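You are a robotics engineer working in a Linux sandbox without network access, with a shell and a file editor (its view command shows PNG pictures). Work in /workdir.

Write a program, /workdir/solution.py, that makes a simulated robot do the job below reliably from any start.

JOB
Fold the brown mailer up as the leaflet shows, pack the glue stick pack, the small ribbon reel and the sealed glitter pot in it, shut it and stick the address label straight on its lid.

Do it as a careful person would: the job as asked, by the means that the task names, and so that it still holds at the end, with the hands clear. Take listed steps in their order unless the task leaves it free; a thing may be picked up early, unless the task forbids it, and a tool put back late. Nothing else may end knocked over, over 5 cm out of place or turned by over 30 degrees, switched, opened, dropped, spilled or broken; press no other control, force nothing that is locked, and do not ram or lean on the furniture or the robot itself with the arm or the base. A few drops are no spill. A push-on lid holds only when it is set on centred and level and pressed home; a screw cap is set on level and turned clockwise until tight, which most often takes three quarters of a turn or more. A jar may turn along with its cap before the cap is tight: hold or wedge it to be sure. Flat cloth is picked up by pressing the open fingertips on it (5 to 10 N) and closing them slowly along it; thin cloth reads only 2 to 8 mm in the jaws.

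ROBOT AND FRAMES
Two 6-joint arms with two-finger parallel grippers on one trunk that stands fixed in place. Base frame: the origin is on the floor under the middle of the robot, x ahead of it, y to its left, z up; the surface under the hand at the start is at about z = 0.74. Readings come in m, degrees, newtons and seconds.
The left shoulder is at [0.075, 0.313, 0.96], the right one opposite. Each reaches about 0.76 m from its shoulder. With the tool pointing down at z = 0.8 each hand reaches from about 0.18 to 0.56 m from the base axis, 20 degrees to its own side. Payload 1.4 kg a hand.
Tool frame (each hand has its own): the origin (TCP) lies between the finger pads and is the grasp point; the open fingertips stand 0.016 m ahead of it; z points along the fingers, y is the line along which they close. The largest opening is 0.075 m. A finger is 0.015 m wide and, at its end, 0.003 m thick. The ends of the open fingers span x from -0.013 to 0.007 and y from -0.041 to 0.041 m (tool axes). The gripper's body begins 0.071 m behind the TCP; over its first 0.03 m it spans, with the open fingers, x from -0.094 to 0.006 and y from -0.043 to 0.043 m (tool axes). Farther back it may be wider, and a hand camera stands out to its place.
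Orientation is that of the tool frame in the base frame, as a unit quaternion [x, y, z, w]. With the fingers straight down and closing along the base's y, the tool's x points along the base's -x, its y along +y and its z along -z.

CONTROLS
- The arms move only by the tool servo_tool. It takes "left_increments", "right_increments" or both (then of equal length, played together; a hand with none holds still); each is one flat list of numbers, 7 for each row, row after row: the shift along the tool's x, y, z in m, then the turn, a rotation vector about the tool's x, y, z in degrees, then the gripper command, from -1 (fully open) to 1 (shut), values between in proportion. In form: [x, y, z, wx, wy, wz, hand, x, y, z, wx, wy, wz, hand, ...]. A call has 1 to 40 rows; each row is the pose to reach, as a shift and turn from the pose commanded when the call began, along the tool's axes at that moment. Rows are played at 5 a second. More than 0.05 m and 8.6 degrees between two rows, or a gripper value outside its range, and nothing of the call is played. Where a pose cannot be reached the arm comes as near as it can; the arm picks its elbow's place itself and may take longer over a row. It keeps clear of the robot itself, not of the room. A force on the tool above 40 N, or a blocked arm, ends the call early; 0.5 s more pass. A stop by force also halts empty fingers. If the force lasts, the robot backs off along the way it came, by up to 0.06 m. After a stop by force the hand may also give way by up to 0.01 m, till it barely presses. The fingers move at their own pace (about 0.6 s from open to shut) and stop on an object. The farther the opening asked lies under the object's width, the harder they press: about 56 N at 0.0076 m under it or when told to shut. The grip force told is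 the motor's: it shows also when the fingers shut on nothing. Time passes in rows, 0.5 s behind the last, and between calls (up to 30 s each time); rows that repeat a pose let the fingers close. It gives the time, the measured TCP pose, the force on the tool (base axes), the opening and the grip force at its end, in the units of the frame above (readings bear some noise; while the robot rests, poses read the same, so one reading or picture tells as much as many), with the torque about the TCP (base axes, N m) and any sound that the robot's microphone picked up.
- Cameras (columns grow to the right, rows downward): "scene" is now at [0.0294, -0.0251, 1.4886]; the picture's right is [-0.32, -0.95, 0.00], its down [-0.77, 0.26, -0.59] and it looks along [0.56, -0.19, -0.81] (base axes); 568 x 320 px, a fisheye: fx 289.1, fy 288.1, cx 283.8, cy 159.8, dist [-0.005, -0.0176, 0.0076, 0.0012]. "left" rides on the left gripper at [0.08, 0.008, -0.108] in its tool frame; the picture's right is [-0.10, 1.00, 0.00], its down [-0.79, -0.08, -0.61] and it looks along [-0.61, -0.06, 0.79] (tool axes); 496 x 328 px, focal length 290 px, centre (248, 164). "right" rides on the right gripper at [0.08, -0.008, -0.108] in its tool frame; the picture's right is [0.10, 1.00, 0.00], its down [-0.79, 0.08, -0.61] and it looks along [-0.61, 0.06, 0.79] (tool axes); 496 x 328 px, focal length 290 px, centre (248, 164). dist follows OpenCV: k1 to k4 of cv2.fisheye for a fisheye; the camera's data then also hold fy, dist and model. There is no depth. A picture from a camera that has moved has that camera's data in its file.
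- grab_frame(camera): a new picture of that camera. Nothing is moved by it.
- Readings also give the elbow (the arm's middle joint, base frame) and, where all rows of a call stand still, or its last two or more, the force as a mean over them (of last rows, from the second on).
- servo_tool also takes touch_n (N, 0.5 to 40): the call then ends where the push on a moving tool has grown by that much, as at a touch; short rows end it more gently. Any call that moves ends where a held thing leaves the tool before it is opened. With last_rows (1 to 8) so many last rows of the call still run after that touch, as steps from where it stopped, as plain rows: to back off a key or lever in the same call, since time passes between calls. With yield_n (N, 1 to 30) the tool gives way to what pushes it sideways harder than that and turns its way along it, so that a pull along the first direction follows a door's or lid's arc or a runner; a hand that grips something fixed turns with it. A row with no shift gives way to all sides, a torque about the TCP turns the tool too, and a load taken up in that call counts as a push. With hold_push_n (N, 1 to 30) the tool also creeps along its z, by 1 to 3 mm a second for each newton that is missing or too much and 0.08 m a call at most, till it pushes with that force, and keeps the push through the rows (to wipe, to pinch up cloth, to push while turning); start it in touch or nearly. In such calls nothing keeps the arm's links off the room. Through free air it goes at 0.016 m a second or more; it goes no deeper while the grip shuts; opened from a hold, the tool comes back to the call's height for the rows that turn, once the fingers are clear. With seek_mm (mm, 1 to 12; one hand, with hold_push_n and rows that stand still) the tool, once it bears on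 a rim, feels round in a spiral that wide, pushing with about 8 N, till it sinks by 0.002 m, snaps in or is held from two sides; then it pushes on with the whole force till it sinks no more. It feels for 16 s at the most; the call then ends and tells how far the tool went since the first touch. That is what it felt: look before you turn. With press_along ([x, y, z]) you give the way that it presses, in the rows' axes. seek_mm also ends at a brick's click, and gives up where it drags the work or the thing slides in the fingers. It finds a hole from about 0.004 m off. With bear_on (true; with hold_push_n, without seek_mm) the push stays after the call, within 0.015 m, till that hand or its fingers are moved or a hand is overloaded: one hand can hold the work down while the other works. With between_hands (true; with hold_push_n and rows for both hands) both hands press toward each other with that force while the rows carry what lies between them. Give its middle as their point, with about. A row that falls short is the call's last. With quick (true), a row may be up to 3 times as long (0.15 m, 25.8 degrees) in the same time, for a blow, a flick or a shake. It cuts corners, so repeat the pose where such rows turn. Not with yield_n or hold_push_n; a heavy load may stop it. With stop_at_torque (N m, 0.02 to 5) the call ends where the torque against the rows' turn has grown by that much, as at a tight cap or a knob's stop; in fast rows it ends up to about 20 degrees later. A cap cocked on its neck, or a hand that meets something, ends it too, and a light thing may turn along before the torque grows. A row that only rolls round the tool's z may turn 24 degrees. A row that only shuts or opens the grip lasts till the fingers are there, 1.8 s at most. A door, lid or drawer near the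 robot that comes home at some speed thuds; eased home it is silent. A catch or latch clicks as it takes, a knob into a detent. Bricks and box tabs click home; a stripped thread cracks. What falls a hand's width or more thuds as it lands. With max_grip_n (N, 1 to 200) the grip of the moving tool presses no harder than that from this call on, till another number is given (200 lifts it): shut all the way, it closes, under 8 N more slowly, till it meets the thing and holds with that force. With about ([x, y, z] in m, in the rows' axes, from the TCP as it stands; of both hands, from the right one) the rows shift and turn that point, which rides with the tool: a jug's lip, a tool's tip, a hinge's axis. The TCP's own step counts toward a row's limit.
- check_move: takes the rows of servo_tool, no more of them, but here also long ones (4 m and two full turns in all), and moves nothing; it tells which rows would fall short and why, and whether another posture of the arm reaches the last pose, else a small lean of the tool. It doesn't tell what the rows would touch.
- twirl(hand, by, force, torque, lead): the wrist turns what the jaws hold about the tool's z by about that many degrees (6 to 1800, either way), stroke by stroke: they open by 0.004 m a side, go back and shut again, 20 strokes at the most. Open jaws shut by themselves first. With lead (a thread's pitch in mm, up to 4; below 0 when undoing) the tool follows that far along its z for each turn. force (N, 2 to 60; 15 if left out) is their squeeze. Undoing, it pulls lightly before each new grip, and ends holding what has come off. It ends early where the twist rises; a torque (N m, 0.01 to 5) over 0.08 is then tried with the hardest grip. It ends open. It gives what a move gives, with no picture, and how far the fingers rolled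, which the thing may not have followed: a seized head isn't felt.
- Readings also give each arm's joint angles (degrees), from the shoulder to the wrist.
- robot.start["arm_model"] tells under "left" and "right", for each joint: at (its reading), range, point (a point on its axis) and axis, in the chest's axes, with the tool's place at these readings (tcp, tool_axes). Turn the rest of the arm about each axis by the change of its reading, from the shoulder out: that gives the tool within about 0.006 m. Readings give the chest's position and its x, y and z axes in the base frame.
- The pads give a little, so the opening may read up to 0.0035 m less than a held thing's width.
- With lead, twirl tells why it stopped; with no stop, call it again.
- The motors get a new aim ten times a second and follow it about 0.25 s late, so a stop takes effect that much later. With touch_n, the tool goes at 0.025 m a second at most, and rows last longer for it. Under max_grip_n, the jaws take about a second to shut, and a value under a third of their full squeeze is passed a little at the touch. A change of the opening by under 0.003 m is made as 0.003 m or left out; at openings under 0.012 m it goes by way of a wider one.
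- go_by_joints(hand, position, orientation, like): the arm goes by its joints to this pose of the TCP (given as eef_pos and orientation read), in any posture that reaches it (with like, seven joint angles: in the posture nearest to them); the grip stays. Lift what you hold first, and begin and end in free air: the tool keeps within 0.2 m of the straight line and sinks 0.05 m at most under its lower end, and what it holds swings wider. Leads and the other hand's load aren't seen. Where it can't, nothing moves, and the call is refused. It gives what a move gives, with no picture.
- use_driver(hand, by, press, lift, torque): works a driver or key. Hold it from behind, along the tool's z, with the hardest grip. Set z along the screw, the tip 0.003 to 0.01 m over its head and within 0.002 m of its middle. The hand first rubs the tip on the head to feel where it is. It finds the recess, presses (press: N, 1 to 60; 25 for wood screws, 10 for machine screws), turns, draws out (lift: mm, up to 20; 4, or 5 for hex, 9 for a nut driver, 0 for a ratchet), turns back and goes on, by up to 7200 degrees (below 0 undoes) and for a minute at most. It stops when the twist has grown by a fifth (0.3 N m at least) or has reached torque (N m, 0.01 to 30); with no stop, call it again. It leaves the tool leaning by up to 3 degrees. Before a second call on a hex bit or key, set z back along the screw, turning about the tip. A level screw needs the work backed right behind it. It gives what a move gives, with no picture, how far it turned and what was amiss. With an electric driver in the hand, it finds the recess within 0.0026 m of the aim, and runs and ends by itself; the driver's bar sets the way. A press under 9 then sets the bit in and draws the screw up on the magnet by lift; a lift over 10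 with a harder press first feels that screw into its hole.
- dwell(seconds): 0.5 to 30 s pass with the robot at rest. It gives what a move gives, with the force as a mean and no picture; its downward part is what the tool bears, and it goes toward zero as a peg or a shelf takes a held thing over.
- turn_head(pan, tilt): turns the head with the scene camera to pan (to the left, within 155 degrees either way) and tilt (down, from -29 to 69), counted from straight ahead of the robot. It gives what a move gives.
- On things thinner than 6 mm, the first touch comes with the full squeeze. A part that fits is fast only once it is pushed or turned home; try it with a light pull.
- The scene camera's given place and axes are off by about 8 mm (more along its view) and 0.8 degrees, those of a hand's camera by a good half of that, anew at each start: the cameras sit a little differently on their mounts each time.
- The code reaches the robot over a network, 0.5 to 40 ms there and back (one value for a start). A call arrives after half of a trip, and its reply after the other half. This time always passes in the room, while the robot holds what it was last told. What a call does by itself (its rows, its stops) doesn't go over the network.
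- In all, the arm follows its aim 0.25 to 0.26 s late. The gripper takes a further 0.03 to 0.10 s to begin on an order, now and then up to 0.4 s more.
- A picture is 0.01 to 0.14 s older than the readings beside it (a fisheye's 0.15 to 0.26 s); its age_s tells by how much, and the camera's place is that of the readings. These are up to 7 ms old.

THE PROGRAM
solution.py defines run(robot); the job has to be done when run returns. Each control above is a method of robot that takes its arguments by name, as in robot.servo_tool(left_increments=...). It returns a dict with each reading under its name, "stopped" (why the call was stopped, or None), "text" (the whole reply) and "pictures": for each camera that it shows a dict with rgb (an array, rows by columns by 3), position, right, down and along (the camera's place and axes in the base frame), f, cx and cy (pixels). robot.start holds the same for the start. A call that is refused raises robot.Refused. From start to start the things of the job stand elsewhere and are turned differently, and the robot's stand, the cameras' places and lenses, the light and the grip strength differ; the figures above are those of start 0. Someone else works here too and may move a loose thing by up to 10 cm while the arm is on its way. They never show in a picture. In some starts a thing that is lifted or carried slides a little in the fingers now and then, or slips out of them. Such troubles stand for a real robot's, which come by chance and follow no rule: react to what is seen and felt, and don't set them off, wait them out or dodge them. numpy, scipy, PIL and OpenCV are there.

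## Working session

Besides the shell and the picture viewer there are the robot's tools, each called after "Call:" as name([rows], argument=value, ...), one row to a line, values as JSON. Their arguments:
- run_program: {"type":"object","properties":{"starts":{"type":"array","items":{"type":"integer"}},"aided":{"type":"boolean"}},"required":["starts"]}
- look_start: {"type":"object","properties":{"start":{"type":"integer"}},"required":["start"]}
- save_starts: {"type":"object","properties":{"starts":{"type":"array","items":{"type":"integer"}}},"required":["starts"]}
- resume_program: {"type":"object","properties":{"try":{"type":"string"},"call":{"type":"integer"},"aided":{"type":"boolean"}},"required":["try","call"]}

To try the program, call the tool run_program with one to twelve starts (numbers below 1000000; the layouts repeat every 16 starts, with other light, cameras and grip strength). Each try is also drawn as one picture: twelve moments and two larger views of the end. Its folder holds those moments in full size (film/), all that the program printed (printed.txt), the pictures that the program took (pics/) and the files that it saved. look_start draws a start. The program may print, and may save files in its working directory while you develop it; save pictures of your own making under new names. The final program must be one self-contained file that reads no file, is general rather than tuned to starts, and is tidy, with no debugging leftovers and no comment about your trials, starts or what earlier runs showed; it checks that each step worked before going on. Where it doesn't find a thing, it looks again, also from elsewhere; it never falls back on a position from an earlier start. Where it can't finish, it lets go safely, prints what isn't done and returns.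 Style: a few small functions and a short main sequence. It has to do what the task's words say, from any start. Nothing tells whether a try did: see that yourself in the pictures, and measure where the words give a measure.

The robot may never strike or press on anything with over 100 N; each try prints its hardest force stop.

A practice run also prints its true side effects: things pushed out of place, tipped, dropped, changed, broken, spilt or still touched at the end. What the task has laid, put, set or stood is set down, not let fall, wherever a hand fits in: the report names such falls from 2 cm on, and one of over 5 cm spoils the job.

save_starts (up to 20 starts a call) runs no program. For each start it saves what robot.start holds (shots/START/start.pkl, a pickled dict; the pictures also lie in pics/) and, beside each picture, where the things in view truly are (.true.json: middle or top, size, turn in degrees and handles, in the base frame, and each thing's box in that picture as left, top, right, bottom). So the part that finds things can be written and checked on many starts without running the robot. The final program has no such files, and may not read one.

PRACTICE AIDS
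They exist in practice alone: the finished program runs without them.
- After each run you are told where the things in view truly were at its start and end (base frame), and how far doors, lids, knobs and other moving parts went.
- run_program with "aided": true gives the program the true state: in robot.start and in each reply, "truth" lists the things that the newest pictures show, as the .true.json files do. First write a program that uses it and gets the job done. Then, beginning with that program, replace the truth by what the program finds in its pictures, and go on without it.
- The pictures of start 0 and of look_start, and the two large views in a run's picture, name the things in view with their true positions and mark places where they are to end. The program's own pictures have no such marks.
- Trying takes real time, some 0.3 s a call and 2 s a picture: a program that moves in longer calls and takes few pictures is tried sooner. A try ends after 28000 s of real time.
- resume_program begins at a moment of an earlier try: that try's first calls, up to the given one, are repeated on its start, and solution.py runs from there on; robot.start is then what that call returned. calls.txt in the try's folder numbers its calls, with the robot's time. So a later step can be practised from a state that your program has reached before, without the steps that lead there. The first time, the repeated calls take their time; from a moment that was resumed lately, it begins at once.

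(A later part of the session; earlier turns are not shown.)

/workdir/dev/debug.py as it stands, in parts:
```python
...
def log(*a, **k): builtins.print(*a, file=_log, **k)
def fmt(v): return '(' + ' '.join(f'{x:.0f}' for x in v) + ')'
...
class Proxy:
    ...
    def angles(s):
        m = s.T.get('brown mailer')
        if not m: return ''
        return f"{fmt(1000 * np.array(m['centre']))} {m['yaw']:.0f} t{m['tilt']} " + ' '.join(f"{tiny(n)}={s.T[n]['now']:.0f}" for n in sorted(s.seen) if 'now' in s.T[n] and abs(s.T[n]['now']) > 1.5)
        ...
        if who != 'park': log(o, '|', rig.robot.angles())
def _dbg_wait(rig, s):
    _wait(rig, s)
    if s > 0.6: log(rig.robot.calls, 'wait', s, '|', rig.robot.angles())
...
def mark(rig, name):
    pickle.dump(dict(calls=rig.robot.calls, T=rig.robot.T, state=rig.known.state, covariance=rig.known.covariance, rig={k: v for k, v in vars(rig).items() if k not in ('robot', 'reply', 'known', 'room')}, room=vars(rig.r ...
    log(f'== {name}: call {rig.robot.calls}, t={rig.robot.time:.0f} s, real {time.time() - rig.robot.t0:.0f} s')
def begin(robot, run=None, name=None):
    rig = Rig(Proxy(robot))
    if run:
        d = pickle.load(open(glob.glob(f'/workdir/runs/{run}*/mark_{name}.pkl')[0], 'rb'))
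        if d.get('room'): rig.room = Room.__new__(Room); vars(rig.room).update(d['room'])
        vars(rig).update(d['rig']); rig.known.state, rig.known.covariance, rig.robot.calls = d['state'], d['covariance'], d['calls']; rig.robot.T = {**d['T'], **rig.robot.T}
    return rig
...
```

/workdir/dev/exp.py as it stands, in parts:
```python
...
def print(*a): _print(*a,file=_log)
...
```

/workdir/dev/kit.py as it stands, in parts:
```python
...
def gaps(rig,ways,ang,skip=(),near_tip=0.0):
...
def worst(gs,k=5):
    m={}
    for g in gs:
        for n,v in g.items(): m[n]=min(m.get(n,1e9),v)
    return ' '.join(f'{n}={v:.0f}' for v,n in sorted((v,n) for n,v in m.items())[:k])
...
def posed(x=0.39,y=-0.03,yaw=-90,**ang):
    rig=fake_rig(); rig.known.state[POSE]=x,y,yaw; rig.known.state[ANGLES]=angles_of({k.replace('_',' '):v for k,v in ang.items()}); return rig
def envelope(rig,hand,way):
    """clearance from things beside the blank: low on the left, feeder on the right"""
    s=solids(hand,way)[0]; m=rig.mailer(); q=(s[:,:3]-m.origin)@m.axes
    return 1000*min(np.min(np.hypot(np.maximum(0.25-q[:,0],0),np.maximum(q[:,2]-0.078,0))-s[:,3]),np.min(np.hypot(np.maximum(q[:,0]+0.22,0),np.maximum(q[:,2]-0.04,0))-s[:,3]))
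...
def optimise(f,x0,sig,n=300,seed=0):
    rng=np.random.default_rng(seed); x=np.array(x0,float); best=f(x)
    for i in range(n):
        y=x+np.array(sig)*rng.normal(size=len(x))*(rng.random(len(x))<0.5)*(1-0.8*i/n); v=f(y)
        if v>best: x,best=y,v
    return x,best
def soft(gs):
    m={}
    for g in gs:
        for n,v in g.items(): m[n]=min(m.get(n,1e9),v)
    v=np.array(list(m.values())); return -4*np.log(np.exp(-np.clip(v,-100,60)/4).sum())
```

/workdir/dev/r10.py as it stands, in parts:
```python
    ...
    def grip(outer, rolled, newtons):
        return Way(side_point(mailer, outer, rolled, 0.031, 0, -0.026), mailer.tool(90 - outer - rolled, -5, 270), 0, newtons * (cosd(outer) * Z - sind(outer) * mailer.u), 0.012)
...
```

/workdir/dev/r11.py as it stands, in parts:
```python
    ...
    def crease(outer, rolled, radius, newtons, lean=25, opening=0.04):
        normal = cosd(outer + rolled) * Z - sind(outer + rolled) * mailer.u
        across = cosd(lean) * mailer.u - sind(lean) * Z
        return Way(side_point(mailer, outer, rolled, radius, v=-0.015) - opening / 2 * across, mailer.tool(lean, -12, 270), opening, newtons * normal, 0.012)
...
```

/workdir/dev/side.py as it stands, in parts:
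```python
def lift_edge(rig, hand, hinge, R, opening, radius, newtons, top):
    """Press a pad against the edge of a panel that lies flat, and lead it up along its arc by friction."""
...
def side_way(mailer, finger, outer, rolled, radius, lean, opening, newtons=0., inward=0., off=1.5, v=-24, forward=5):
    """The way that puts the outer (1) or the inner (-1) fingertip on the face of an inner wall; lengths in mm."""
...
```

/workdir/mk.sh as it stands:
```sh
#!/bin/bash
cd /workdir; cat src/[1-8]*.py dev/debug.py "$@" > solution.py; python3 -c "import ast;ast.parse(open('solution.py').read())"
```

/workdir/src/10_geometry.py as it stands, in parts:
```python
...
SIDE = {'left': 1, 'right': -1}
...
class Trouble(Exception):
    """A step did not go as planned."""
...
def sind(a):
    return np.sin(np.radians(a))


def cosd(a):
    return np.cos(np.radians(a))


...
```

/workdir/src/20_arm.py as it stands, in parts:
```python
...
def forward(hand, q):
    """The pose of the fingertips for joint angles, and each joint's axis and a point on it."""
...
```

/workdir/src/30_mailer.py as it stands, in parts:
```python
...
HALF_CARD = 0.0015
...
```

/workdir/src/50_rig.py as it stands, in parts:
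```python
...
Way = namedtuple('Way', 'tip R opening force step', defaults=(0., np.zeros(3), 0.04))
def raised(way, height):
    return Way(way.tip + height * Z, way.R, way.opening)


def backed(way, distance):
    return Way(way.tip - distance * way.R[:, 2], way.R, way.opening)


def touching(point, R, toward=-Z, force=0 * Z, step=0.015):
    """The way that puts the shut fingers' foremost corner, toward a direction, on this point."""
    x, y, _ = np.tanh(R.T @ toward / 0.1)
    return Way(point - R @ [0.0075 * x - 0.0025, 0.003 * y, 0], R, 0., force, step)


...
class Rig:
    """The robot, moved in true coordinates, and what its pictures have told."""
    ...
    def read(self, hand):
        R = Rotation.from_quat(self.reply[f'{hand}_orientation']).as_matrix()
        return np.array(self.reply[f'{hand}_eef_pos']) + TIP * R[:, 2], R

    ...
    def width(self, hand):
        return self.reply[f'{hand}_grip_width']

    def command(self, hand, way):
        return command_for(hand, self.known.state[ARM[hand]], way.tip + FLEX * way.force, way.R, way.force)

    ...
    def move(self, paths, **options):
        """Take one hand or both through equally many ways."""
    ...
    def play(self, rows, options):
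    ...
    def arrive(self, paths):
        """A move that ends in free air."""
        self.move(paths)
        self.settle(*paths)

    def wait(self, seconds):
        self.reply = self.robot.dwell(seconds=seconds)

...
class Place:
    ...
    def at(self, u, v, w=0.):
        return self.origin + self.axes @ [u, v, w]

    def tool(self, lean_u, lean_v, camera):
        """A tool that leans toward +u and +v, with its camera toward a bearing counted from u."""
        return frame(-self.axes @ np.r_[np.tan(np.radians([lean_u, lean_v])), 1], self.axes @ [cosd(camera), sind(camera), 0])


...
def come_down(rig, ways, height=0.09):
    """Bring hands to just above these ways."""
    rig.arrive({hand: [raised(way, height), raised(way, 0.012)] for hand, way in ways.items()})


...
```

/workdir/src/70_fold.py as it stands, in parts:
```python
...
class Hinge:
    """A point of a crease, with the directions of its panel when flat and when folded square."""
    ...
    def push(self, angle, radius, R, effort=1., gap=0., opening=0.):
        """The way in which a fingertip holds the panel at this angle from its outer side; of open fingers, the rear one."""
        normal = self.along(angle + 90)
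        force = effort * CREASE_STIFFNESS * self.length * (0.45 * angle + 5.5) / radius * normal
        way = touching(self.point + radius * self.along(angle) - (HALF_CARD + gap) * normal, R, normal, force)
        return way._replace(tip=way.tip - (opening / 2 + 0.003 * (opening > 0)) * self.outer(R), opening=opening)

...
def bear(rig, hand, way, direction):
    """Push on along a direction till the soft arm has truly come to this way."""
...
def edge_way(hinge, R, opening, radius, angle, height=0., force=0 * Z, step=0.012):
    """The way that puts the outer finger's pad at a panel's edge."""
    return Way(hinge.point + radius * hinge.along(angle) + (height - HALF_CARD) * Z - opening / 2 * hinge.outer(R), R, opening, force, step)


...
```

```bash
cd /workdir; cat > dev/r16.py <<'E'
def roll_side(rig, hand):
    mailer = rig.mailer(hand)
    way = lambda outer, rolled, lean, opening, *forces, off=3: side_way(mailer, -1, outer, rolled, 34, lean, opening, *forces, off=off, v=-6, forward=22)
    first = way(19, 67, 25, 20, off=14)
    rig.arrive({hand: [raised(first, 0.04), first]})
    for w in [way(40, 72, 25, 25, 1), way(60, 80, 28, 50, 2), way(72, 85, 28, 58, 2), way(87, 92, 30, 46, 2.5, 1), way(88, 120, 18, 41, 3.5, 3), way(88, 150, 6, 29, 4, 5), way(89, 165, 0, 20, 4, 6), way(89, 172, 0, 15, 4, 6)]:
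        rig.move({hand: [w]})
        log(sorted(rig.robot.seen))  if 0 else 0
    mark(rig, 'rolled')
    w = way(89, 180, 0, 10, 0, 2, off=1.5)._replace(force=-2 * mailer.u - 2 * Z)
    for o in 0.009, 0:
        rig.move({hand: [w._replace(opening=o)] * 3})
    rig.move({hand: [w._replace(opening=0.025, force=0 * Z)] * 3})
    rig.arrive({hand: [backed(w._replace(opening=0.03), 0.07)]})

def test(robot):
    rig = begin(robot, '052', 'creased')
    roll_side(rig, 'right')
    mark(rig, 'side')
E
./mk.sh dev/side.py dev/r16.py
```

```text
(no output)
```

Call:
resume_program(try="052_start0", call=47, aided=true)

```text
start 0: the program ran to its end; ended at 110 s after 13 calls; force stops 0; side effects: order box is still touched; picture: runs/053_start0/film.png
truly, at the start (base frame, m): brown mailer middle [0.37, -0.067, 0.741], turned -91.0 degrees; glue stick pack middle [0.353, 0.374, 0.761], turned 141.0 degrees; brown mailer inside top [0.374, -0.067, 0.743], turned -91.0 degrees; small ribbon reel middle [0.579, 0.309, 0.76], turned 126.0 degrees; sealed glitter pot middle [0.491, 0.235, 0.765], turned 174.0 degrees; brown mailer front wall middle [0.292, -0.066, 0.741], turned to 0.0 degrees (shut 90.0, open 0.0); brown mailer left front ear middle [0.295, 0.041, 0.741], turned to -0.0 degrees (shut 90.0, open 0.0); brown mailer right front ear middle [0.293, -0.173, 0.741], turned to -0.0 degrees (shut 90.0, open 0.0); brown mailer left outer wall middle [0.371, 0.048, 0.741], turned to -0.0 degrees (shut 90.0, open 0.0); brown mailer right outer wall middle [0.369, -0.182, 0.741], turned to -0.0 degrees (shut 90.0, open 0.0); brown mailer left wall top middle [0.372, 0.078, 0.741], turned to -0.0 degrees (shut 90.0, open 0.0); brown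 mailer right wall top middle [0.369, -0.212, 0.741], turned to -0.0 degrees (shut 90.0, open 0.0); brown mailer back wall middle [0.448, -0.068, 0.741], turned to -0.0 degrees (shut 90.0, open 0.0); brown mailer left inner wall middle [0.372, 0.107, 0.741], turned to -0.0 degrees (shut 90.0, open 0.0); brown mailer right inner wall middle [0.368, -0.241, 0.741], turned to -0.0 degrees (shut 90.0, open 0.0); brown mailer left back ear middle [0.448, 0.04, 0.741], turned to 0.0 degrees (shut 90.0, open 0.0)
truly, at the end (base frame, m): brown mailer middle [0.371, -0.067, 0.741], turned -90.0 degrees; brown mailer inside top [0.375, -0.067, 0.743], turned -90.0 degrees; brown mailer right inner wall middle [0.372, -0.196, 0.792], turned to 14.5 degrees (shut 90.0, open 0.0); brown mailer front wall middle [0.294, -0.068, 0.742], turned to 0.1 degrees (shut 90.0, open 0.0); brown mailer back wall middle [0.45, -0.067, 0.741], turned to 0.0 degrees (shut 90.0, open 0.0); brown mailer left outer wall middle [0.371, 0.048, 0.742], turned to 0.1 degrees (shut 90.0, open 0.0); brown mailer right wall top middle [0.372, -0.205, 0.764], turned to 73.5 degrees (shut 90.0, open 0.0); brown mailer right outer wall middle [0.372, -0.18, 0.751], turned to 21.4 degrees (shut 90.0, open 0.0); brown mailer right front ear middle [0.295, -0.175, 0.742], turned to 0.0 degrees (shut 90.0, open 0.0); brown mailer left front ear middle [0.295, 0.04, 0.742], turned to 0.0 degrees (shut 90.0, open 0.0); brown mailer left back ear middle [0.448, 0.04, 0.742], turned to 0.0 degrees (shut 90.0, open 0.0); brown mailer left inner wall middle [0.371, 0.107, 0.742], turned to -0.0 degrees (shut 90.0, open 0.0); brown mailer right back ear middle [0.448, -0.174, 0.742], turned to 0.0 degrees (shut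 90.0, open 0.0); brown mailer lid middle [0.526, -0.067, 0.742], turned to -0.0 degrees (shut 90.0, open 0.0); brown mailer left lid wing middle [0.526, 0.029, 0.742], turned to -0.0 degrees (shut 90.0, open 0.0); brown mailer right lid wing middle [0.527, -0.163, 0.742], turned to -0.0 degrees (shut 90.0, open 0.0)
truly, parts that move: brown mailer front wall turns from 90 (shut) to 0 (open) degrees: 0 at the start, 0 to 0.1 on the way, 0.1 at the end; brown mailer left front ear turns from 90 (shut) to 0 (open) degrees: -0 at the start, -0 to -0 on the way, 0 at the end; brown mailer right front ear turns from 90 (shut) to 0 (open) degrees: -0 at the start, -0 to -0 on the way, 0 at the end; brown mailer left outer wall turns from 90 (shut) to 0 (open) degrees: -0 at the start, -0 to 0.1 on the way, 0.1 at the end; brown mailer right outer wall turns from 90 (shut) to 0 (open) degrees: -0 at the start, -0 to 68 on the way, 21.4 at the end; brown mailer left wall top turns from 90 (shut) to 0 (open) degrees: -0 at the start, -0 to -0 on the way, -0 at the end; brown mailer right wall top turns from 90 (shut) to 0 (open) degrees: -0 at the start, -0 to 136.8 on the way, 73.5 at the end; brown mailer back wall turns from 90 (shut) to 0 (open) degrees: -0 at the start, -0 to -0 on the way, 0 at the end
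```

```bash
cd /workdir; cat $(ls -d runs/* | tail -1)/log.txt | cut -c1-200
```

```text
48 arrive: r(168 -6 53) e(-0 0 1) F(-0 -1 0) w20 | (371 -67 741) -90 t0 Rinner=11 Router=19 Rtop=56
49 roll_side: r(129 -7 67) e(-3 -1 -3) F(1 0 -1) w25 | (371 -67 741) -90 t0 Rinner=16 Router=37 Rtop=66
50 roll_side: r(109 -10 62) e(-3 -4 -4) F(2 -1 1) w50 | (371 -67 741) -90 t0 Rinner=20 Router=43 Rtop=80
51 roll_side: r(100 -11 54) e(2 -5 -6) F(1 0 2) w58 | (371 -67 741) -90 t0 Rinner=21 Router=24 Rtop=90
52 roll_side: r(75 -11 45) e(3 -5 -6) F(2 -1 2) w46 | (371 -67 741) -90 t0 Rinner=25 Router=31 Rtop=126
53 roll_side: r(72 -11 33) e(-1 -5 -5) F(1 -3 3) w41 | (371 -67 741) -90 t0 Rinner=26 Router=28 Rtop=133
54 roll_side: r(72 -10 25) e(-6 -4 -2) F(1 -1 0) w29 | (371 -67 741) -90 t0 Rinner=26 Router=27 Rtop=137
55 roll_side: r(69 -7 23) e(-12 -1 -1) F(1 -0 1) w20 | (371 -67 741) -90 t0 Rinner=25 Router=27 Rtop=136
56 roll_side: r(70 -6 22) e(-12 0 1) F(0 -1 2) w15 | (371 -67 741) -90 t0 Rinner=25 Router=27 Rtop=135
== rolled: call 56, t=105 s, real 26 s
57 roll_side: r(76 -8 19) e(-10 -2 -2) F(-1 1 0) w9 | (371 -67 741) -90 t0 Rinner=15 Router=23 Rtop=76
58 roll_side: r(76 -8 18) e(-10 -2 -2) F(0 -0 0) w0 | (371 -67 741) -90 t0 Rinner=15 Router=23 Rtop=76
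59 roll_side: r(85 -9 19) e(-0 -3 -2) F(0 -0 -1) w25 | (371 -67 741) -90 t0 Rinner=15 Router=22 Rtop=74
60 arrive: r(85 -34 81) e(-1 -2 -4) F(0 0 -1) w30 | (371 -67 741) -90 t0 Rinner=14 Router=21 Rtop=74
== side: call 60, t=110 s, real 36 s
```

```bash
cd /workdir; cat > dev/r17.py <<'E'
def jaws(mailer, inner, outer, push=(0, 0), v=-6, forward=22):
    """The way that puts the two fingertips at these places (u, w, in mm) and pushes with this force (u, w)."""
    (u, w), (du, dw) = np.add(inner, outer) / 2000, np.subtract(outer, inner)
    return Way(mailer.at(u, v / 1000, w), mailer.tool(np.degrees(np.arctan2(-dw, du)), -forward, 270), np.hypot(du, dw) / 1000,
               push[0] * mailer.u + push[1] * Z, 0.01)

def fork_way(mailer, outer, top, depth, opening, newtons=0., v=-33):
    """The way in which the jaws take the inner wall, with their tips this far from the outer wall's upper crease."""
    along = lambda angle: cosd(angle) * mailer.u + sind(angle) * Z
    point = 53 * along(outer) + depth * along(outer + top)
    return Way(mailer.at(0.0885, v / 1000, HALF_CARD) + point / 1000, mailer.tool(90 - outer - top, -1, 270), opening / 1000, newtons * along(outer + 90), 0.01)

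def raise_side(rig, hand):
    mailer = rig.mailer(hand)
    hinge, R = Hinge(rig, f'{hand} top', -0.026), mailer.tool(7, -5, 270)
    beside = lambda *args, **options: edge_way(hinge, R, 0.06, 0.068, *args, **options)
    come_down(rig, {hand: beside(0)})
    floor = lift_edge(rig, hand, hinge, R, 0.06, 0.0555, 11, 50)
    rig.move({hand: [beside(40), beside(15), beside(0, floor + 0.001, step=0.005)]})
    way = lambda *args, **options: side_way(mailer, 1, *args, **options)
    rig.move({hand: [way(0, 15, 44.5, 7, 60, 1.5, off=12), way(0, 30, 39, 17, 50, 2, off=11), way(5, 40, 34, 26, 35, 2, off=6.5), way(14, 44, 31, 32, 22, 1.5)]})
    rig.move({hand: [way(14, 44, 31, 32, opening, 1.5) for opening in (18, 14, 10, 5, 0, 0, 0)]})
    if rig.width(hand) < 0.001:
        raise Trouble('the side wall was missed')
    rig.move({hand: [way(45, 32, 31, 13, 0, 1.5), way(72, 18, 31, 0, 0, 1.5, v=-30)]})

def crease_top(rig, hand):
    mailer = rig.mailer(hand)
    way = lambda *args, **options: fork_way(mailer, *args, **options)
    deep = way(74, 0, 1, 9, 1.5)
    rig.move({hand: [way(70, 15, 36, 10, 1.5)] * 2 + [way(72, 8, 20, 10, 1.5), deep]})
    bear(rig, hand, deep, deep.R[:, 2])
    rig.move({hand: [deep._replace(opening=0)] * 4})
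    for outer, top, n in (84, 0, 2), (66, 20, -2), (50, 42, -2), (36, 74, -2):
        rig.move({hand: [way(outer, top, 1.5, 0, n)]})
    rig.move({hand: [way(42, 40, 1.5, 0)]})
    rig.arrive({hand: [way(42, 40, 1.5, 20)] * 3 + [way(42, 40, 70, 20)]})

def roll_side(rig, hand):
    mailer = rig.mailer(hand)
    way = lambda *args: jaws(mailer, *args)
    first = way((148, 78), (166, 70))
    rig.arrive({hand: [raised(first, 0.035), first]})
    for w in [way((108, 80), (135, 66), (-1, -0.5)), way((84, 68), (132, 32), (-1, -2)), way((68, 70), (107, 36), (-2, -2)), way((54, 68), (91, 38), (-3, -2)),
              way((49, 52), (91, 30), (-1, -4)), way((53, 38), (91, 26), (0, -3.5)), way((63, 26), (91, 23), (-1, -2)), way((74, 21), (91, 21), (-2, -2))]:
        rig.move({hand: [w]})
    mark(rig, 'rolled')
    w = way((80, 20), (90, 20), (-2, -2))
    for o in 0.009, 0:
        rig.move({hand: [w._replace(opening=o)] * 3})
    mark(rig, 'pinched')
    rig.move({hand: [w._replace(opening=0.025, force=0 * Z)] * 3})
    rig.arrive({hand: [backed(w._replace(opening=0.03), 0.07)]})

def test(robot):
    rig = begin(robot, '049', 'ears')
    raise_side(rig, 'right')
    mark(rig, 'gripped')
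    crease_top(rig, 'right')
    mark(rig, 'creased')
    roll_side(rig, 'right')
    mark(rig, 'side')
E
./mk.sh dev/side.py dev/r17.py
```

```text
(no output)
```

Call:
resume_program(try="049_start9", call=96, aided=true)

```text
start 9: the program ran to its end; ended at 271 s after 9 calls; force stops 0; side effects: order box is still touched; order box right inner is still touched; picture: runs/054_start9/film.png
truly, at the start (base frame, m): brown mailer middle [0.428, 0.02, 0.741], turned -122.0 degrees; glue stick pack middle [0.567, 0.437, 0.757], turned -169.0 degrees; brown mailer inside top [0.431, 0.018, 0.743], turned -122.0 degrees; small ribbon reel middle [0.495, 0.286, 0.764], turned 36.0 degrees; sealed glitter pot middle [0.448, 0.405, 0.765], turned 146.0 degrees; address label middle [0.488, -0.289, 0.815], turned -122.0 degrees; label feeder middle [0.527, -0.314, 0.777], turned -122.0 degrees; brown mailer right inner wall middle [0.336, -0.128, 0.741], turned to -0.0 degrees (shut 90.0, open 0.0); brown mailer right wall top middle [0.351, -0.103, 0.741], turned to -0.0 degrees (shut 90.0, open 0.0); order parts board middle [0.49, 0.346, 0.746], turned -90.0 degrees; brown mailer right back ear middle [0.436, -0.112, 0.741], turned to 0.0 degrees (shut 90.0, open 0.0); brown mailer right outer wall middle [0.367, -0.078, 0.741], turned to -0.0 degrees (shut 90.0, open 0.0); brown mailer right lid wing middle [0.509, -0.144, 0.741], turned to 0.0 degrees (shut 90.0, open 0.0); brown mailer right front ear middle [0.306, -0.031, 0.741], turned to -0.0 degrees (shut 90.0, open 0.0)
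truly, at the end (base frame, m): brown mailer middle [0.401, -0.015, 0.742], turned -90.0 degrees; brown mailer inside top [0.405, -0.015, 0.744], turned -90.0 degrees; small ribbon reel middle [0.495, 0.286, 0.764], turned 36.0 degrees; sealed glitter pot middle [0.448, 0.405, 0.765], turned 146.0 degrees; address label middle [0.485, -0.292, 0.815], turned -120.0 degrees; brown mailer right inner wall middle [0.401, -0.153, 0.81], turned to 21.6 degrees (shut 90.0, open 0.0); brown mailer right wall top middle [0.401, -0.143, 0.783], turned to 4.2 degrees (shut 90.0, open 0.0); brown mailer back wall middle [0.459, -0.015, 0.768], turned to 74.6 degrees (shut 90.0, open 0.0); brown mailer front wall middle [0.346, -0.015, 0.768], turned to 81.8 degrees (shut 90.0, open 0.0); brown mailer right front ear middle [0.368, -0.103, 0.771], turned to 81.4 degrees (shut 90.0, open 0.0); brown mailer right outer wall middle [0.401, -0.122, 0.762], turned to 45.2 degrees (shut 90.0, open 0.0); brown mailer left outer wall middle [0.4, 0.1, 0.742], turned to 0.4 degrees (shut 90.0, open 0.0); brown mailer right back ear middle [0.438, -0.102, 0.773], turned to 83.8 degrees (shut 90.0, open 0.0); brown mailer left back ear middle [0.459, 0.092, 0.765], turned to -1.1 degrees (shut 90.0, open 0.0); brown mailer left front ear middle [0.341, 0.092, 0.766], turned to -10.0 degrees (shut 90.0, open 0.0); brown mailer lid middle [0.479, -0.014, 0.842], turned to 0.9 degrees (shut 90.0, open 0.0)
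truly, parts that move: brown mailer right inner wall turns from 90 (shut) to 0 (open) degrees: -0 at the start, -0 to 37.7 on the way, 21.6 at the end; brown mailer right wall top turns from 90 (shut) to 0 (open) degrees: -0 at the start, -0.3 to 14.8 on the way, 4.2 at the end; brown mailer right back ear turns from 90 (shut) to 0 (open) degrees: 0 at the start, -1.2 to 148.3 on the way, 83.8 at the end; brown mailer right outer wall turns from 90 (shut) to 0 (open) degrees: -0 at the start, -0.1 to 66 on the way, 45.2 at the end; brown mailer right lid wing turns from 90 (shut) to 0 (open) degrees: 0 at the start, 0 to 0.3 on the way, 0.3 at the end; brown mailer right front ear turns from 90 (shut) to 0 (open) degrees: -0 at the start, -10 to 147.1 on the way, 81.4 at the end; brown mailer left inner wall turns from 90 (shut) to 0 (open) degrees: -0 at the start, -0 to -0 on the way, -0 at the end; brown mailer left front ear turns from 90 (shut) to 0 (open) degrees: -10 at the start, -10 to -10 on the way, -10 at the end
```

```bash
cd /workdir; cat $(ls -d runs/* | tail -1)/log.txt | sed 's/LfrontE=-10//' | cut -c1-200
```

```text
97 arrive: r(175 -25 16) e(-4 1 0) F(-0 -2 0) w60 | (402 -17 741) -89 t0 back=75 front=83  RbackE=84 RfrontE=82
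98 lift_edge: r(179 -27 3) e(-0 -1 4) F(-1 -1 5) w60 | (402 -17 741) -89 t0 back=75 front=83  RbackE=84 RfrontE=82
99 lift_edge: r(154 -29 37) e(6 -3 -8) F(7 -4 3) w61 | (402 -17 741) -89 t0 back=75 front=83  RbackE=84 RfrontE=82 Rinner=26 Rtop=15
100 lift_edge: r(149 -29 41) e(2 -3 -4) F(9 1 5) w61 | (402 -17 741) -89 t0 back=75 front=83  RbackE=84 RfrontE=82 Rinner=35 Rtop=12
101 raise_side: r(183 -26 3) e(4 0 -1) F(-1 0 1) w60 | (402 -17 741) -89 t0 back=75 front=83  RbackE=84 RfrontE=82 Rinner=13
102 raise_side: r(161 -24 50) e(7 0 0) F(2 -0 -1) w22 | (402 -17 741) -89 t0 back=75 front=83  RbackE=84 RfrontE=82 Rinner=38 Router=7 Rtop=14
103 raise_side: r(165 -24 44) e(2 -0 1) F(2 -1 -0) w2 | (402 -17 741) -89 t0 back=75 front=83  RbackE=84 RfrontE=82 Rinner=35 Router=12 Rtop=12
104 raise_side: r(111 -25 91) e(4 5 2) F(2 1 -2) w2 | (402 -17 741) -90 t0 back=75 front=82  RbackE=84 RfrontE=84 Rinner=20 Router=66 Rtop=5
== gripped: call 104, t=269 s, real 46 s
   >> stopped in row 6 (right hand): the held thing left the tool; the commanded pose is now the measured one
   !! a move ended early: stopped in row 6 (right hand): the held thing left the tool; the commanded pose is now the measured one {'right': [34, 34, 40, 46]}
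105 crease_top: r(136 -33 65) e(33 0 11) F(1 -0 1) w7 | (401 -15 742) -90 t0 back=75 front=82  RbackE=84 RfrontE=81 Rinner=22 Router=45 Rtop=4
le "solution.py", line 1185, in test
    crease_top(rig, 'right')
    ~~~~~~~~~~^^^^^^^^^^^^^^
  File "solution.py", line 1157, in crease_top
    rig.move({hand: [way(70, 15, 36, 10, 1.5)] * 2 + [way(72, 8, 20, 10, 1.5), deep]})
    ~~~~~~~~^^^^^^^^^^^^^^^^^^^^^^^^^^^^^^^^^^^^^^^^^^^^^^^^^^^^^^^^^^^^^^^^^^^^^^^^^^
  File "solution.py", line 1016, in _dbg_move
    try: _move(rig, paths, *a, **k)
         ~~~~~^^^^^^^^^^^^^^^^^^^^^
  File "solution.py", line 555, in move
    self.play({hand: rows[hand][first:first + 41] for hand in paths}, options)
    ~~~~~~~~~^^^^^^^^^^^^^^^^^^^^^^^^^^^^^^^^^^^^^^^^^^^^^^^^^^^^^^^^^^^^^^^^^
  File "solution.py", line 571, in play
    raise Trouble(f"a move ended early: {self.reply['stopped'] or 'out of reach'}")
<run_path>.Trouble: a move ended early: stopped in row 6 (right hand): the held thing left the tool; the commanded pose is now the measured one
```

```bash
cd /workdir; python3 - <<'E'
p='src/50_rig.py'; s=open(p).read()
s=s.replace('''    def wait(self, seconds):''','''    def grip(self, hand, opening, **options):
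        """Open or shut the jaws where they are. Tells how far they stay apart."""
        pose = forward(hand, self.aim[hand])[:2]
        self.play({hand: [(*pose, opening)] * 2}, options)
        return self.width(hand)

    def wait(self, seconds):''')
open(p,'w').write(s)
p='dev/debug.py'; s=open(p).read()
s=s.replace("def _dbg_wait(rig, s):","""_grip = Rig.grip
def _dbg_grip(rig, hand, opening, **k):
    w = _grip(rig, hand, opening, **k); m = rig.mailer()
    log(f"{rig.robot.calls} grip {hand[0]}{fmt(m.axes.T @ (rig.pose(hand)[0] - m.origin) * 1000)} F{fmt(m.axes.T @ rig.reply[hand + '_contact_force'])} w{w * 1000:.1f} |", rig.robot.angles()); return w
Rig.grip = _dbg_grip
def _dbg_wait(rig, s):""")
open(p,'w').write(s)
p='dev/r17.py'; s=open(p).read()
s=s.replace('''    rig.move({hand: [way(70, 15, 36, 10, 1.5)] * 2 + [way(72, 8, 20, 10, 1.5), deep]})''','''    rig.grip(hand, 0.012)
    rig.move({hand: [way(70, 15, 36, 12, 1.5), way(72, 8, 20, 12, 1.5), deep]})''').replace("deep = way(74, 0, 1, 9, 1.5)","deep = way(74, 0, 1, 12, 1.5)")
s=s.replace("    rig.move({hand: [deep._replace(opening=0)] * 4})","    rig.grip(hand, 0)")
s=s.replace("rig.arrive({hand: [way(42, 40, 1.5, 20)] * 3 + [way(42, 40, 70, 20)]})","rig.grip(hand, 0.02)\n    rig.arrive({hand: [way(42, 40, 70, 20)]})")
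s=s.replace('''    for o in 0.009, 0:
        rig.move({hand: [w._replace(opening=o)] * 3})''','''    rig.move({hand: [w]})
    rig.grip(hand, 0)''').replace("    rig.move({hand: [w._replace(opening=0.025, force=0 * Z)] * 3})","    rig.grip(hand, 0.025)")
s=s.replace('''    rig = begin(robot, '049', 'ears')
    raise_side(rig, 'right')
    mark(rig, 'gripped')
''','''    rig = begin(robot, '054', 'gripped')
''')
open(p,'w').write(s)
E
./mk.sh dev/side.py dev/r17.py
```

```text
(no output)
```

Call:
resume_program(try="054_start9", call=104, aided=true)

```text
start 9: the program ran to its end; ended at 300 s after 26 calls; force stops 0; side effects: order box is still touched; picture: runs/055_start9/film.png
truly, at the start (base frame, m): brown mailer middle [0.428, 0.02, 0.741], turned -122.0 degrees; glue stick pack middle [0.567, 0.437, 0.757], turned -169.0 degrees; brown mailer inside top [0.431, 0.018, 0.743], turned -122.0 degrees; small ribbon reel middle [0.495, 0.286, 0.764], turned 36.0 degrees; sealed glitter pot middle [0.448, 0.405, 0.765], turned 146.0 degrees; address label middle [0.488, -0.289, 0.815], turned -122.0 degrees; label feeder middle [0.527, -0.314, 0.777], turned -122.0 degrees; brown mailer right inner wall middle [0.336, -0.128, 0.741], turned to -0.0 degrees (shut 90.0, open 0.0); brown mailer right wall top middle [0.351, -0.103, 0.741], turned to -0.0 degrees (shut 90.0, open 0.0); order parts board middle [0.49, 0.346, 0.746], turned -90.0 degrees; brown mailer right back ear middle [0.436, -0.112, 0.741], turned to 0.0 degrees (shut 90.0, open 0.0); brown mailer right outer wall middle [0.367, -0.078, 0.741], turned to -0.0 degrees (shut 90.0, open 0.0); brown mailer right lid wing middle [0.509, -0.144, 0.741], turned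 to 0.0 degrees (shut 90.0, open 0.0); brown mailer right front ear middle [0.306, -0.031, 0.741], turned to -0.0 degrees (shut 90.0, open 0.0)
truly, at the end (base frame, m): brown mailer middle [0.403, -0.016, 0.741], turned -90.0 degrees; brown mailer inside top [0.407, -0.016, 0.743], turned -90.0 degrees; address label middle [0.485, -0.292, 0.815], turned -120.0 degrees; brown mailer right inner wall middle [0.403, -0.117, 0.803], turned to 62.8 degrees (shut 90.0, open 0.0); brown mailer front wall middle [0.347, -0.017, 0.767], turned to 80.3 degrees (shut 90.0, open 0.0); brown mailer back wall middle [0.461, -0.016, 0.767], turned to 74.9 degrees (shut 90.0, open 0.0); brown mailer right front ear middle [0.369, -0.104, 0.77], turned to 81.7 degrees (shut 90.0, open 0.0); brown mailer right wall top middle [0.404, -0.139, 0.786], turned to 34.7 degrees (shut 90.0, open 0.0); brown mailer right outer wall middle [0.403, -0.121, 0.762], turned to 50.3 degrees (shut 90.0, open 0.0); brown mailer left outer wall middle [0.402, 0.099, 0.742], turned to 0.2 degrees (shut 90.0, open 0.0); brown mailer left back ear middle [0.46, 0.092, 0.766], turned to -1.1 degrees (shut 90.0, open 0.0); brown mailer left front ear middle [0.342, 0.09, 0.766], turned to -9.9 degrees (shut 90.0, open 0.0); brown mailer right back ear middle [0.44, -0.103, 0.772], turned to 84.0 degrees (shut 90.0, open 0.0); brown mailer right lid wing middle [0.482, -0.112, 0.842], turned to 0.2 degrees (shut 90.0, open 0.0); brown mailer lid middle [0.481, -0.016, 0.841], turned to 0.4 degrees (shut 90.0, open 0.0); brown mailer left wall top middle [0.402, 0.129, 0.742], turned to 0.0 degrees (shut 90.0, open 0.0)
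truly, parts that move: brown mailer right inner wall turns from 90 (shut) to 0 (open) degrees: -0 at the start, -0 to 119.1 on the way, 62.8 at the end; brown mailer right wall top turns from 90 (shut) to 0 (open) degrees: -0 at the start, -0.3 to 70 on the way, 34.7 at the end; brown mailer right back ear turns from 90 (shut) to 0 (open) degrees: 0 at the start, 0 to 99.9 on the way, 84 at the end; brown mailer right outer wall turns from 90 (shut) to 0 (open) degrees: -0 at the start, -0.1 to 91.8 on the way, 50.3 at the end; brown mailer right lid wing turns from 90 (shut) to 0 (open) degrees: 0 at the start, 0 to 0.2 on the way, 0.2 at the end; brown mailer right front ear turns from 90 (shut) to 0 (open) degrees: -0 at the start, -0 to 99.2 on the way, 81.7 at the end; brown mailer front wall turns from 90 (shut) to 0 (open) degrees: 82.9 at the start, 80.3 to 82.9 on the way, 80.3 at the end; brown mailer back wall turns from 90 (shut) to 0 (open) degrees: 74.6 at the start, 73.6 to 74.9 on the way, 74.9 at the end
```

```bash
cd /workdir; cat $(ls -d runs/* | tail -1)/log.txt | sed 's/LfrontE=-10//' | cut -c1-200
```

```text
105 grip r(109 -26 90) F(2 -0 -0) w12.2 | (402 -17 741) -89 t0 back=75 front=82  RbackE=84 RfrontE=83 Rinner=22 Router=63 Rtop=5
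106 crease_top: r(126 -30 60) e(22 3 7) F(1 2 2) w12 | (402 -16 741) -90 t0 back=75 front=82  RbackE=84 RfrontE=81 Rinner=26 Router=44 Rtop=12
107 bear: r(102 -30 40) e(3 3 1) F(2 1 1) w12 | (402 -16 741) -90 t0 back=75 front=81  RbackE=84 RfrontE=83 Rinner=16 Router=64 Rtop=8
108 bear: r(104 -32 51) e(-0 1 -3) F(2 -2 -2) w12 | (402 -16 741) -90 t0 back=75 front=81  RbackE=84 RfrontE=84 Rinner=13 Router=68 Rtop=6
109 bear: r(104 -32 54) e(-0 1 -3) F(1 1 -4) w12 | (402 -16 741) -90 t0 back=75 front=81  RbackE=84 RfrontE=84 Rinner=13 Router=68 Rtop=6
110 grip r(104 -33 53) F(-0 0 0) w2.4 | (402 -16 741) -90 t0 back=75 front=81  RbackE=84 RfrontE=85 Rinner=3 Router=72
111 crease_top: r(96 -33 56) e(2 0 -0) F(4 -0 -1) w2 | (402 -16 741) -90 t0 back=75 front=81  RbackE=86 RfrontE=87 Rinner=3 Router=80 Rtop=2
112 crease_top: r(117 -32 49) e(7 1 -2) F(-1 2 0) w2 | (402 -16 741) -90 t0 back=75 front=81  RbackE=84 RfrontE=82 Rinner=6 Router=60 Rtop=21
113 crease_top: r(125 -33 42) e(3 -0 -1) F(-0 -1 2) w2 | (402 -16 741) -90 t0 back=75 front=81  RbackE=84 RfrontE=82 Rinner=7 Router=47 Rtop=38
114 crease_top: r(133 -34 33) e(2 -1 -1) F(2 -3 2) w2 | (402 -16 741) -90 t0 back=74 front=81  RbackE=84 RfrontE=82 Rinner=7 Router=33 Rtop=70
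115 crease_top: r(130 -33 36) e(1 0 -2) F(-1 5 -2) w2 | (402 -16 741) -90 t0 back=74 front=81  RbackE=84 RfrontE=82 Rinner=6 Router=38 Rtop=38
116 grip r(130 -33 37) F(0 1 0) w20.4 | (402 -16 741) -90 t0 back=74 front=81  RbackE=84 RfrontE=82 Rinner=11 Router=38 Rtop=34
117 arrive: r(137 -33 105) e(-0 0 -1) F(-1 2 -1) w20 | (402 -16 741) -90 t0 back=74 front=81  RbackE=84 RfrontE=82 Rinner=11 Router=38 Rtop=34
== creased: call 117, t=284 s, real 46 s
118 arrive: r(160 -6 73) e(3 0 -1) F(0 -1 1) w20 | (402 -16 741) -90 t0 back=74 front=81  RbackE=84 RfrontE=82 Rinner=11 Router=38 Rtop=34
119 roll_side: r(118 -6 75) e(-4 -0 2) F(1 -3 1) w30 | (402 -16 741) -90 t0 back=74 front=81  RbackE=84 RfrontE=82 Rinner=20 Router=56 Rtop=43
120 roll_side: r(104 -5 52) e(-4 1 2) F(-1 1 3) w60 | (402 -16 741) -90 t0 back=74 front=81  RbackE=84 RfrontE=82 Rinner=30 Router=59 Rtop=64
121 roll_side: r(83 -7 53) e(-5 -1 -0) F(-0 -0 2) w51 | (402 -16 741) -90 t0 back=74 front=80  RbackE=84 RfrontE=85 Rinner=29 Router=73 Rtop=60
122 roll_side: r(70 -7 53) e(-3 -1 0) F(3 0 0) w48 | (402 -16 741) -90 t0 back=74 front=80  RbackE=98 RfrontE=99 Rinner=24 Router=92 Rtop=49
123 roll_side: r(69 -8 38) e(-1 -2 -3) F(1 1 1) w47 | (402 -16 741) -90 t0 back=74 front=80  RbackE=100 RfrontE=93 Rinner=39 Router=91 Rtop=65
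124 roll_side: r(71 -8 33) e(-1 -2 1) F(-0 -1 3) w41 | (403 -16 741) -90 t0 back=74 front=80  RbackE=97 RfrontE=92 Rinner=63 Router=90 Rtop=61
125 roll_side: r(74 -8 29) e(-3 -2 4) F(1 0 3) w29 | (403 -16 741) -90 t0 back=74 front=80  RbackE=93 RfrontE=90 Rinner=95 Router=90 Rtop=50
126 roll_side: r(79 -8 28) e(-3 -2 7) F(5 -2 6) w18 | (403 -16 741) -90 t0 back=74 front=80  RbackE=89 RfrontE=89 Rinner=112 Router=89 Rtop=50
== rolled: call 126, t=296 s, real 79 s
127 roll_side: r(81 -7 28) e(-4 -1 8) F(2 1 7) w13 | (403 -16 741) -90 t0 back=74 front=80  RbackE=90 RfrontE=90 Rinner=119 Router=90 Rtop=50
128 grip r(82 -7 28) F(2 -1 7) w12.6 | (403 -16 741) -90 t0 back=75 front=80  RbackE=90 RfrontE=90 Rinner=119 Router=90 Rtop=51
== pinched: call 128, t=298 s, real 83 s
129 grip r(77 -7 27) F(1 0 4) w25.2 | (403 -16 741) -90 t0 back=75 front=80  RbackE=89 RfrontE=89 Rinner=107 Router=89 Rtop=46
130 arrive: r(88 -32 87) e(3 0 2) F(-0 1 -1) w30 | (403 -16 741) -90 t0 back=75 front=80  RbackE=84 RfrontE=82 Rinner=63 Router=50 Rtop=35
== side: call 130, t=300 s, real 88 s
```

```bash
cd /workdir; sed -n '104,110p' runs/055*/calls.txt | cut -c1-600; ls runs/055*/film | head -20
```

```text
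104 268.6 s servo_tool
105 269.5 s servo_tool
106 271.6 s servo_tool
107 272.5 s servo_tool
108 273.6 s servo_tool
109 274.3 s servo_tool
110 275.2 s servo_tool
00_248s.png
01_248s.png
02_262s.png
03_262s.png
04_262s.png
05_276s.png
06_276s.png
07_291s.png
08_291s.png
09_291s.png
10_300s.png
11_300s.png
```

```bash
cd /workdir
cat > dev/k4.py <<'E'
exec(open('/workdir/dev/kit.py').read())
def front_ways(rig,p,top=152):
    mailer,hinge=rig.mailer(),Hinge(rig,'front',p[0]/1000)
    hold=touching(mailer.at(p[1]/1000,p[2]/1000,0.003),mailer.tool(p[3],p[4],p[5]),force=-20*Z)
    def way(angle,**o):
        push=hinge.push(angle,0.042,mailer.tool(p[6],p[7],p[8]),opening=0.03,**o)
        return push._replace(tip=push.tip+0.011*(hinge.along(angle)-hinge.along(max(angle,62))))
    return hold,[(a,way(a)) for a in (20,60,90,120,top)]
def ev(p,show=False):
    gs=[]
    for x,y in ((0.38,-0.16),(0.41,-0.14),(0.41,0.02),(0.38,0.02)):
        rig=posed(x,y,back=92,front=20); hold,ws=front_ways(rig,p)
        for a,w in ws:
            g=gaps(rig,{'right':hold,'left':w},{'back':93,'front':a},[('l','front'),('l','right front ear')]); g['env']=min(envelope(rig,'right',hold),envelope(rig,'left',w)); gs.append(g)
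    if show: print(np.round(p),worst(gs,10))
    return soft(gs)
if __name__=='__main__':
    p=[70,70,14,32,0,180,-30,-28,180]; ev(p,1)
    for q in ([70,70,14,32,-8,180,-30,-28,180],[60,80,16,35,-10,200,-30,-28,180],[30,70,16,35,-10,270,-30,-28,180],[30,70,16,35,-10,0,-30,-28,180],[0,70,16,35,-15,-10,-30,-28,180],[-40,60,16,35,-15,-10,-20,-28,180]): ev(q,1)
E
time python3 dev/k4.py
```

```text
[ 70  70  14  32   0 180 -30 -28 180] r:Rwing=-12 wrists=-9 r:flap=1 hands=2 r:joint=4 r:RfrontE=5 r:front=6 r:RbackE=8 r:table=9 r:lid=9
[ 70  70  14  32  -8 180 -30 -28 180] wrists=-27 hands=-9 r:Rwing=-5 r:RfrontE=4 r:front=5 r:joint=5 r:table=9 r:RbackE=12 r:back=17 r:lid=18
[ 60  80  16  35 -10 200 -30 -28 180] hands=-36 wrists=-13 r:Rwing=-1 r:front=3 r:RbackE=3 r:RfrontE=5 r:table=9 env=22 r:back=24 l:stand=24
[ 30  70  16  35 -10 270 -30 -28 180] r:Rwing=-21 r:RbackE=-1 r:back=-1 r:lid=3 r:front=14 r:RfrontE=15 r:table=19 l:stand=24 l:table=24 hands=28
[ 30  70  16  35 -10   0 -30 -28 180] hands=-19 wrists=-11 r:Rwing=-4 r:flap=-1 r:lid=0 r:front=6 env=6 r:RfrontE=7 j5=12 r:RbackE=14
[  0  70  16  35 -15 -10 -30 -28 180] r:lid=-5 hands=-4 r:Rwing=-2 r:flap=1 r:front=3 r:RfrontE=5 env=7 wrists=17 r:RbackE=18 r:back=19
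[-40  60  16  35 -15 -10 -20 -28 180] r:flap=-7 r:lid=-5 r:Rwing=-2 r:front=3 hands=4 r:RfrontE=6 wrists=14 env=17 r:RbackE=18 r:back=18
real	0m1.909s
user	0m1.884s
sys	0m0.107s
```

```bash
cd /workdir; cat > dev/k5.py <<'E'
__name__='x'; exec(open('/workdir/dev/k4.py').read())
import multiprocessing as mp
def f(p):
    pen=max(0,abs(p[0])-72)+max(0,p[1]-82)+max(0,p[2]-35)+max(0,-28-p[7]-10)+max(0,p[7]+24)+0.03*abs(p[0]-p[1])+0.2*max(0,abs(p[8]-180)-15)
    return ev(p)-pen
def go(a):
    x,b=optimise(f,a,[15,6,5,5,5,15,6,3,6],260); return x,b
for a in ([70,78,14,38,0,180,-30,-28,180],[20,78,14,45,-15,-10,-25,-28,180],[20,78,20,40,-20,270,-25,-28,180],[-40,78,14,45,-15,30,-20,-28,180]):
    x,b=go(a); ev(x,1)
E
time python3 dev/k5.py
```

```text
[ 51.  82.  17.  37.  -8. 181. -44. -25. 166.] r:Rwing=5 r:table=7 r:RfrontE=9 r:joint=9 r:front=10 r:RbackE=10 env=10 hands=13 l:table=18 l:stand=19
[ -5.  62.  22.  40. -16.  15. -42. -26. 175.] r:front=5 r:Rwing=6 r:RfrontE=6 r:flap=12 env=12 r:joint=13 r:RbackE=15 r:back=16 r:lid=19 l:table=19
[ 64.  82.  20.  42. -41. 263. -39. -28. 182.] r:RfrontE=4 r:RbackE=4 r:front=11 r:Rwing=12 r:table=15 r:back=16 l:table=20 hands=22 l:LfrontE=22 env=22
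[-41.  38.  -5.  35. -28.   1. -33. -28. 187.] r:front=-1 r:RfrontE=8 hands=9 env=15 l:LfrontE=17 r:joint=18 l:joint=20 r:table=21 l:table=23 l:stand=26
real	3m13.187s
user	3m12.026s
sys	0m0.072s
```

```bash
cd /workdir; cat > dev/k6.py <<'E'
exec(open('/workdir/dev/kit.py').read())
P4=((0.38,-0.16),(0.41,-0.14),(0.41,0.02),(0.38,0.02))
print('holder')
for u,v,tl in ((20,0,(35,-15,-10)),(20,-3,(35,-20,-10)),(20,0,(35,-22,-20)),(20,5,(35,-25,-30)),(20,5,(38,-25,-45)),(20,10,(35,-30,-60)),(20,-10,(35,-15,-45)),(20,-15,(35,-12,-60)),(20,-20,(35,-10,-90)),(20,-15,(35,-20,-90))):
  for hand in 'left','right':
    gs=[]
    for x,y in P4:
        rig=posed(x,y); o=rig.mailer(hand)
        hold=touching(o.at(u/1000,v/1000,0.003),o.tool(*tl),force=-22*Z)
        gs.append(gaps(rig,{hand:hold},{'back':91,'front':91}))
    print(u,v,tl,worst(gs,6))
print('restore')
for r,at,tl in ((45,70,(35,0,270)),(45,70,(45,0,270)),(45,70,(45,8,270)),(45,70,(50,10,270)),(70,70,(50,0,270)),(90,95,(45,0,270)),(90,95,(55,5,270))):
  for hand in 'right','left':
    gs=[]
    for x,y in P4:
        rig=posed(x,y,back=91); m=rig.mailer(hand); hinge=Hinge(rig,'back',-at/1000*SIDE[hand])
        w=hinge.push(92,r/1000,m.tool(*tl),0.3)
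        for ww in w._replace(tip=w.tip+0.045*m.v,force=0*Z),w:
            gs.append({'joint':rig.command(hand,ww)[1],'j back':rig.command(hand,backed(ww,0.08))[1],'env':envelope(rig,hand,ww)})
    print(hand,r,at,tl,worst(gs,6),[round(g['joint']) for g in gs])
E
time python3 dev/k6.py
```

```text
holder
20 0 (35, -15, -10) l:flap=-6 l:front=9 l:lid=16 l:Lwing=21 l:LfrontE=24 l:table=26
20 0 (35, -15, -10) r:flap=-19 r:front=9 r:lid=16 r:Rwing=20 r:RfrontE=24 r:table=26
20 -3 (35, -20, -10) l:front=2 l:flap=15 l:LfrontE=20 l:table=24 l:lid=31 l:Lwing=32
20 -3 (35, -20, -10) r:flap=1 r:front=2 r:RfrontE=20 r:table=24 r:joint=29 r:lid=29
20 0 (35, -22, -20) l:front=3 l:flap=10 l:LfrontE=13 l:lid=17 l:table=25 l:Lwing=30
20 0 (35, -22, -20) r:flap=-3 r:front=3 r:RfrontE=13 r:lid=17 r:table=25 r:Rwing=30
20 5 (35, -25, -30) l:lid=6 l:front=6 l:flap=7 l:LfrontE=10 l:Lwing=23 l:table=25
20 5 (35, -25, -30) r:flap=-5 r:lid=6 r:front=6 r:RfrontE=10 r:Rwing=23 r:table=25
20 5 (38, -25, -45) l:lid=-11 l:flap=-4 l:Lwing=-1 l:front=11 l:back=23 l:table=23
20 5 (38, -25, -45) r:lid=-11 r:flap=-7 r:Rwing=-1 r:front=11 r:back=23 r:table=23
20 10 (35, -30, -60) l:lid=-13 l:Lwing=-12 l:flap=-0 l:back=14 l:front=17 l:table=22
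20 10 (35, -30, -60) r:lid=-13 r:Rwing=-12 r:flap=-3 r:back=14 r:front=17 r:table=22
20 -10 (35, -15, -45) l:flap=-21 l:lid=-14 l:Lwing=2 l:front=9 l:table=24 l:back=27
20 -10 (35, -15, -45) r:flap=-20 r:lid=-14 r:Rwing=2 r:front=9 r:table=24 r:back=27
20 -15 (35, -12, -60) l:flap=-24 l:lid=-22 l:Lwing=-18 l:front=14 l:back=17 l:table=23
20 -15 (35, -12, -60) r:flap=-26 r:lid=-22 r:Rwing=-18 r:front=14 r:back=17 r:table=23
20 -20 (35, -10, -90) l:flap=-25 l:lid=-18 l:Lwing=-18 l:back=4 l:LbackE=9 l:LfrontE=15
20 -20 (35, -10, -90) r:lid=-18 r:Rwing=-18 r:flap=-16 r:back=4 r:RbackE=9 r:RfrontE=15
20 -15 (35, -20, -90) l:lid=-7 l:Lwing=-7 l:flap=-6 l:LfrontE=9 l:front=9 l:back=13
20 -15 (35, -20, -90) r:lid=-7 r:flap=-7 r:Rwing=-7 r:RfrontE=9 r:front=9 r:back=13
restore
right 45 70 (35, 0, 270) j back=9 joint=27 env=86 [32, 38, 27, 35, 35, 48, 46, 54]
left 45 70 (35, 0, 270) joint=-2 j back=5 env=82 [16, 51, -2, 39, 37, 46, 45, 52]
right 45 70 (45, 0, 270) j back=3 joint=25 env=61 [29, 35, 25, 34, 45, 44, 45, 45]
left 45 70 (45, 0, 270) joint=17 j back=26 env=64 [37, 50, 17, 48, 42, 43, 44, 44]
right 45 70 (45, 8, 270) j back=-17 joint=6 env=53 [15, 24, 6, 21, 18, 42, 40, 43]
left 45 70 (45, 8, 270) joint=-9 j back=-6 env=64 [12, 46, -9, 34, 20, 38, 36, 43]
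right 45 70 (50, 10, 270) j back=-27 joint=-5 env=33 [10, 20, -5, 17, 17, 38, 38, 38]
left 45 70 (50, 10, 270) joint=-4 j back=-3 env=56 [18, 41, -4, 39, 18, 38, 35, 38]
right 70 70 (50, 0, 270) j back=-7 joint=20 env=66 [23, 30, 20, 29, 40, 40, 40, 40]
left 70 70 (50, 0, 270) j back=23 joint=25 env=75 [45, 46, 25, 44, 39, 39, 39, 39]
right 90 95 (45, 0, 270) j back=-16 joint=14 env=73 [18, 25, 14, 23, 37, 44, 44, 44]
left 90 95 (45, 0, 270) j back=14 joint=23 env=90 [44, 49, 23, 48, 33, 42, 40, 43]
right 90 95 (55, 5, 270) j back=-28 joint=-5 env=54 [3, 13, -5, 12, 33, 33, 33, 33]
left 90 95 (55, 5, 270) j back=2 joint=27 env=71 [38, 39, 27, 37, 28, 33, 33, 33]
real	0m0.877s
user	0m0.882s
sys	0m0.108s
```

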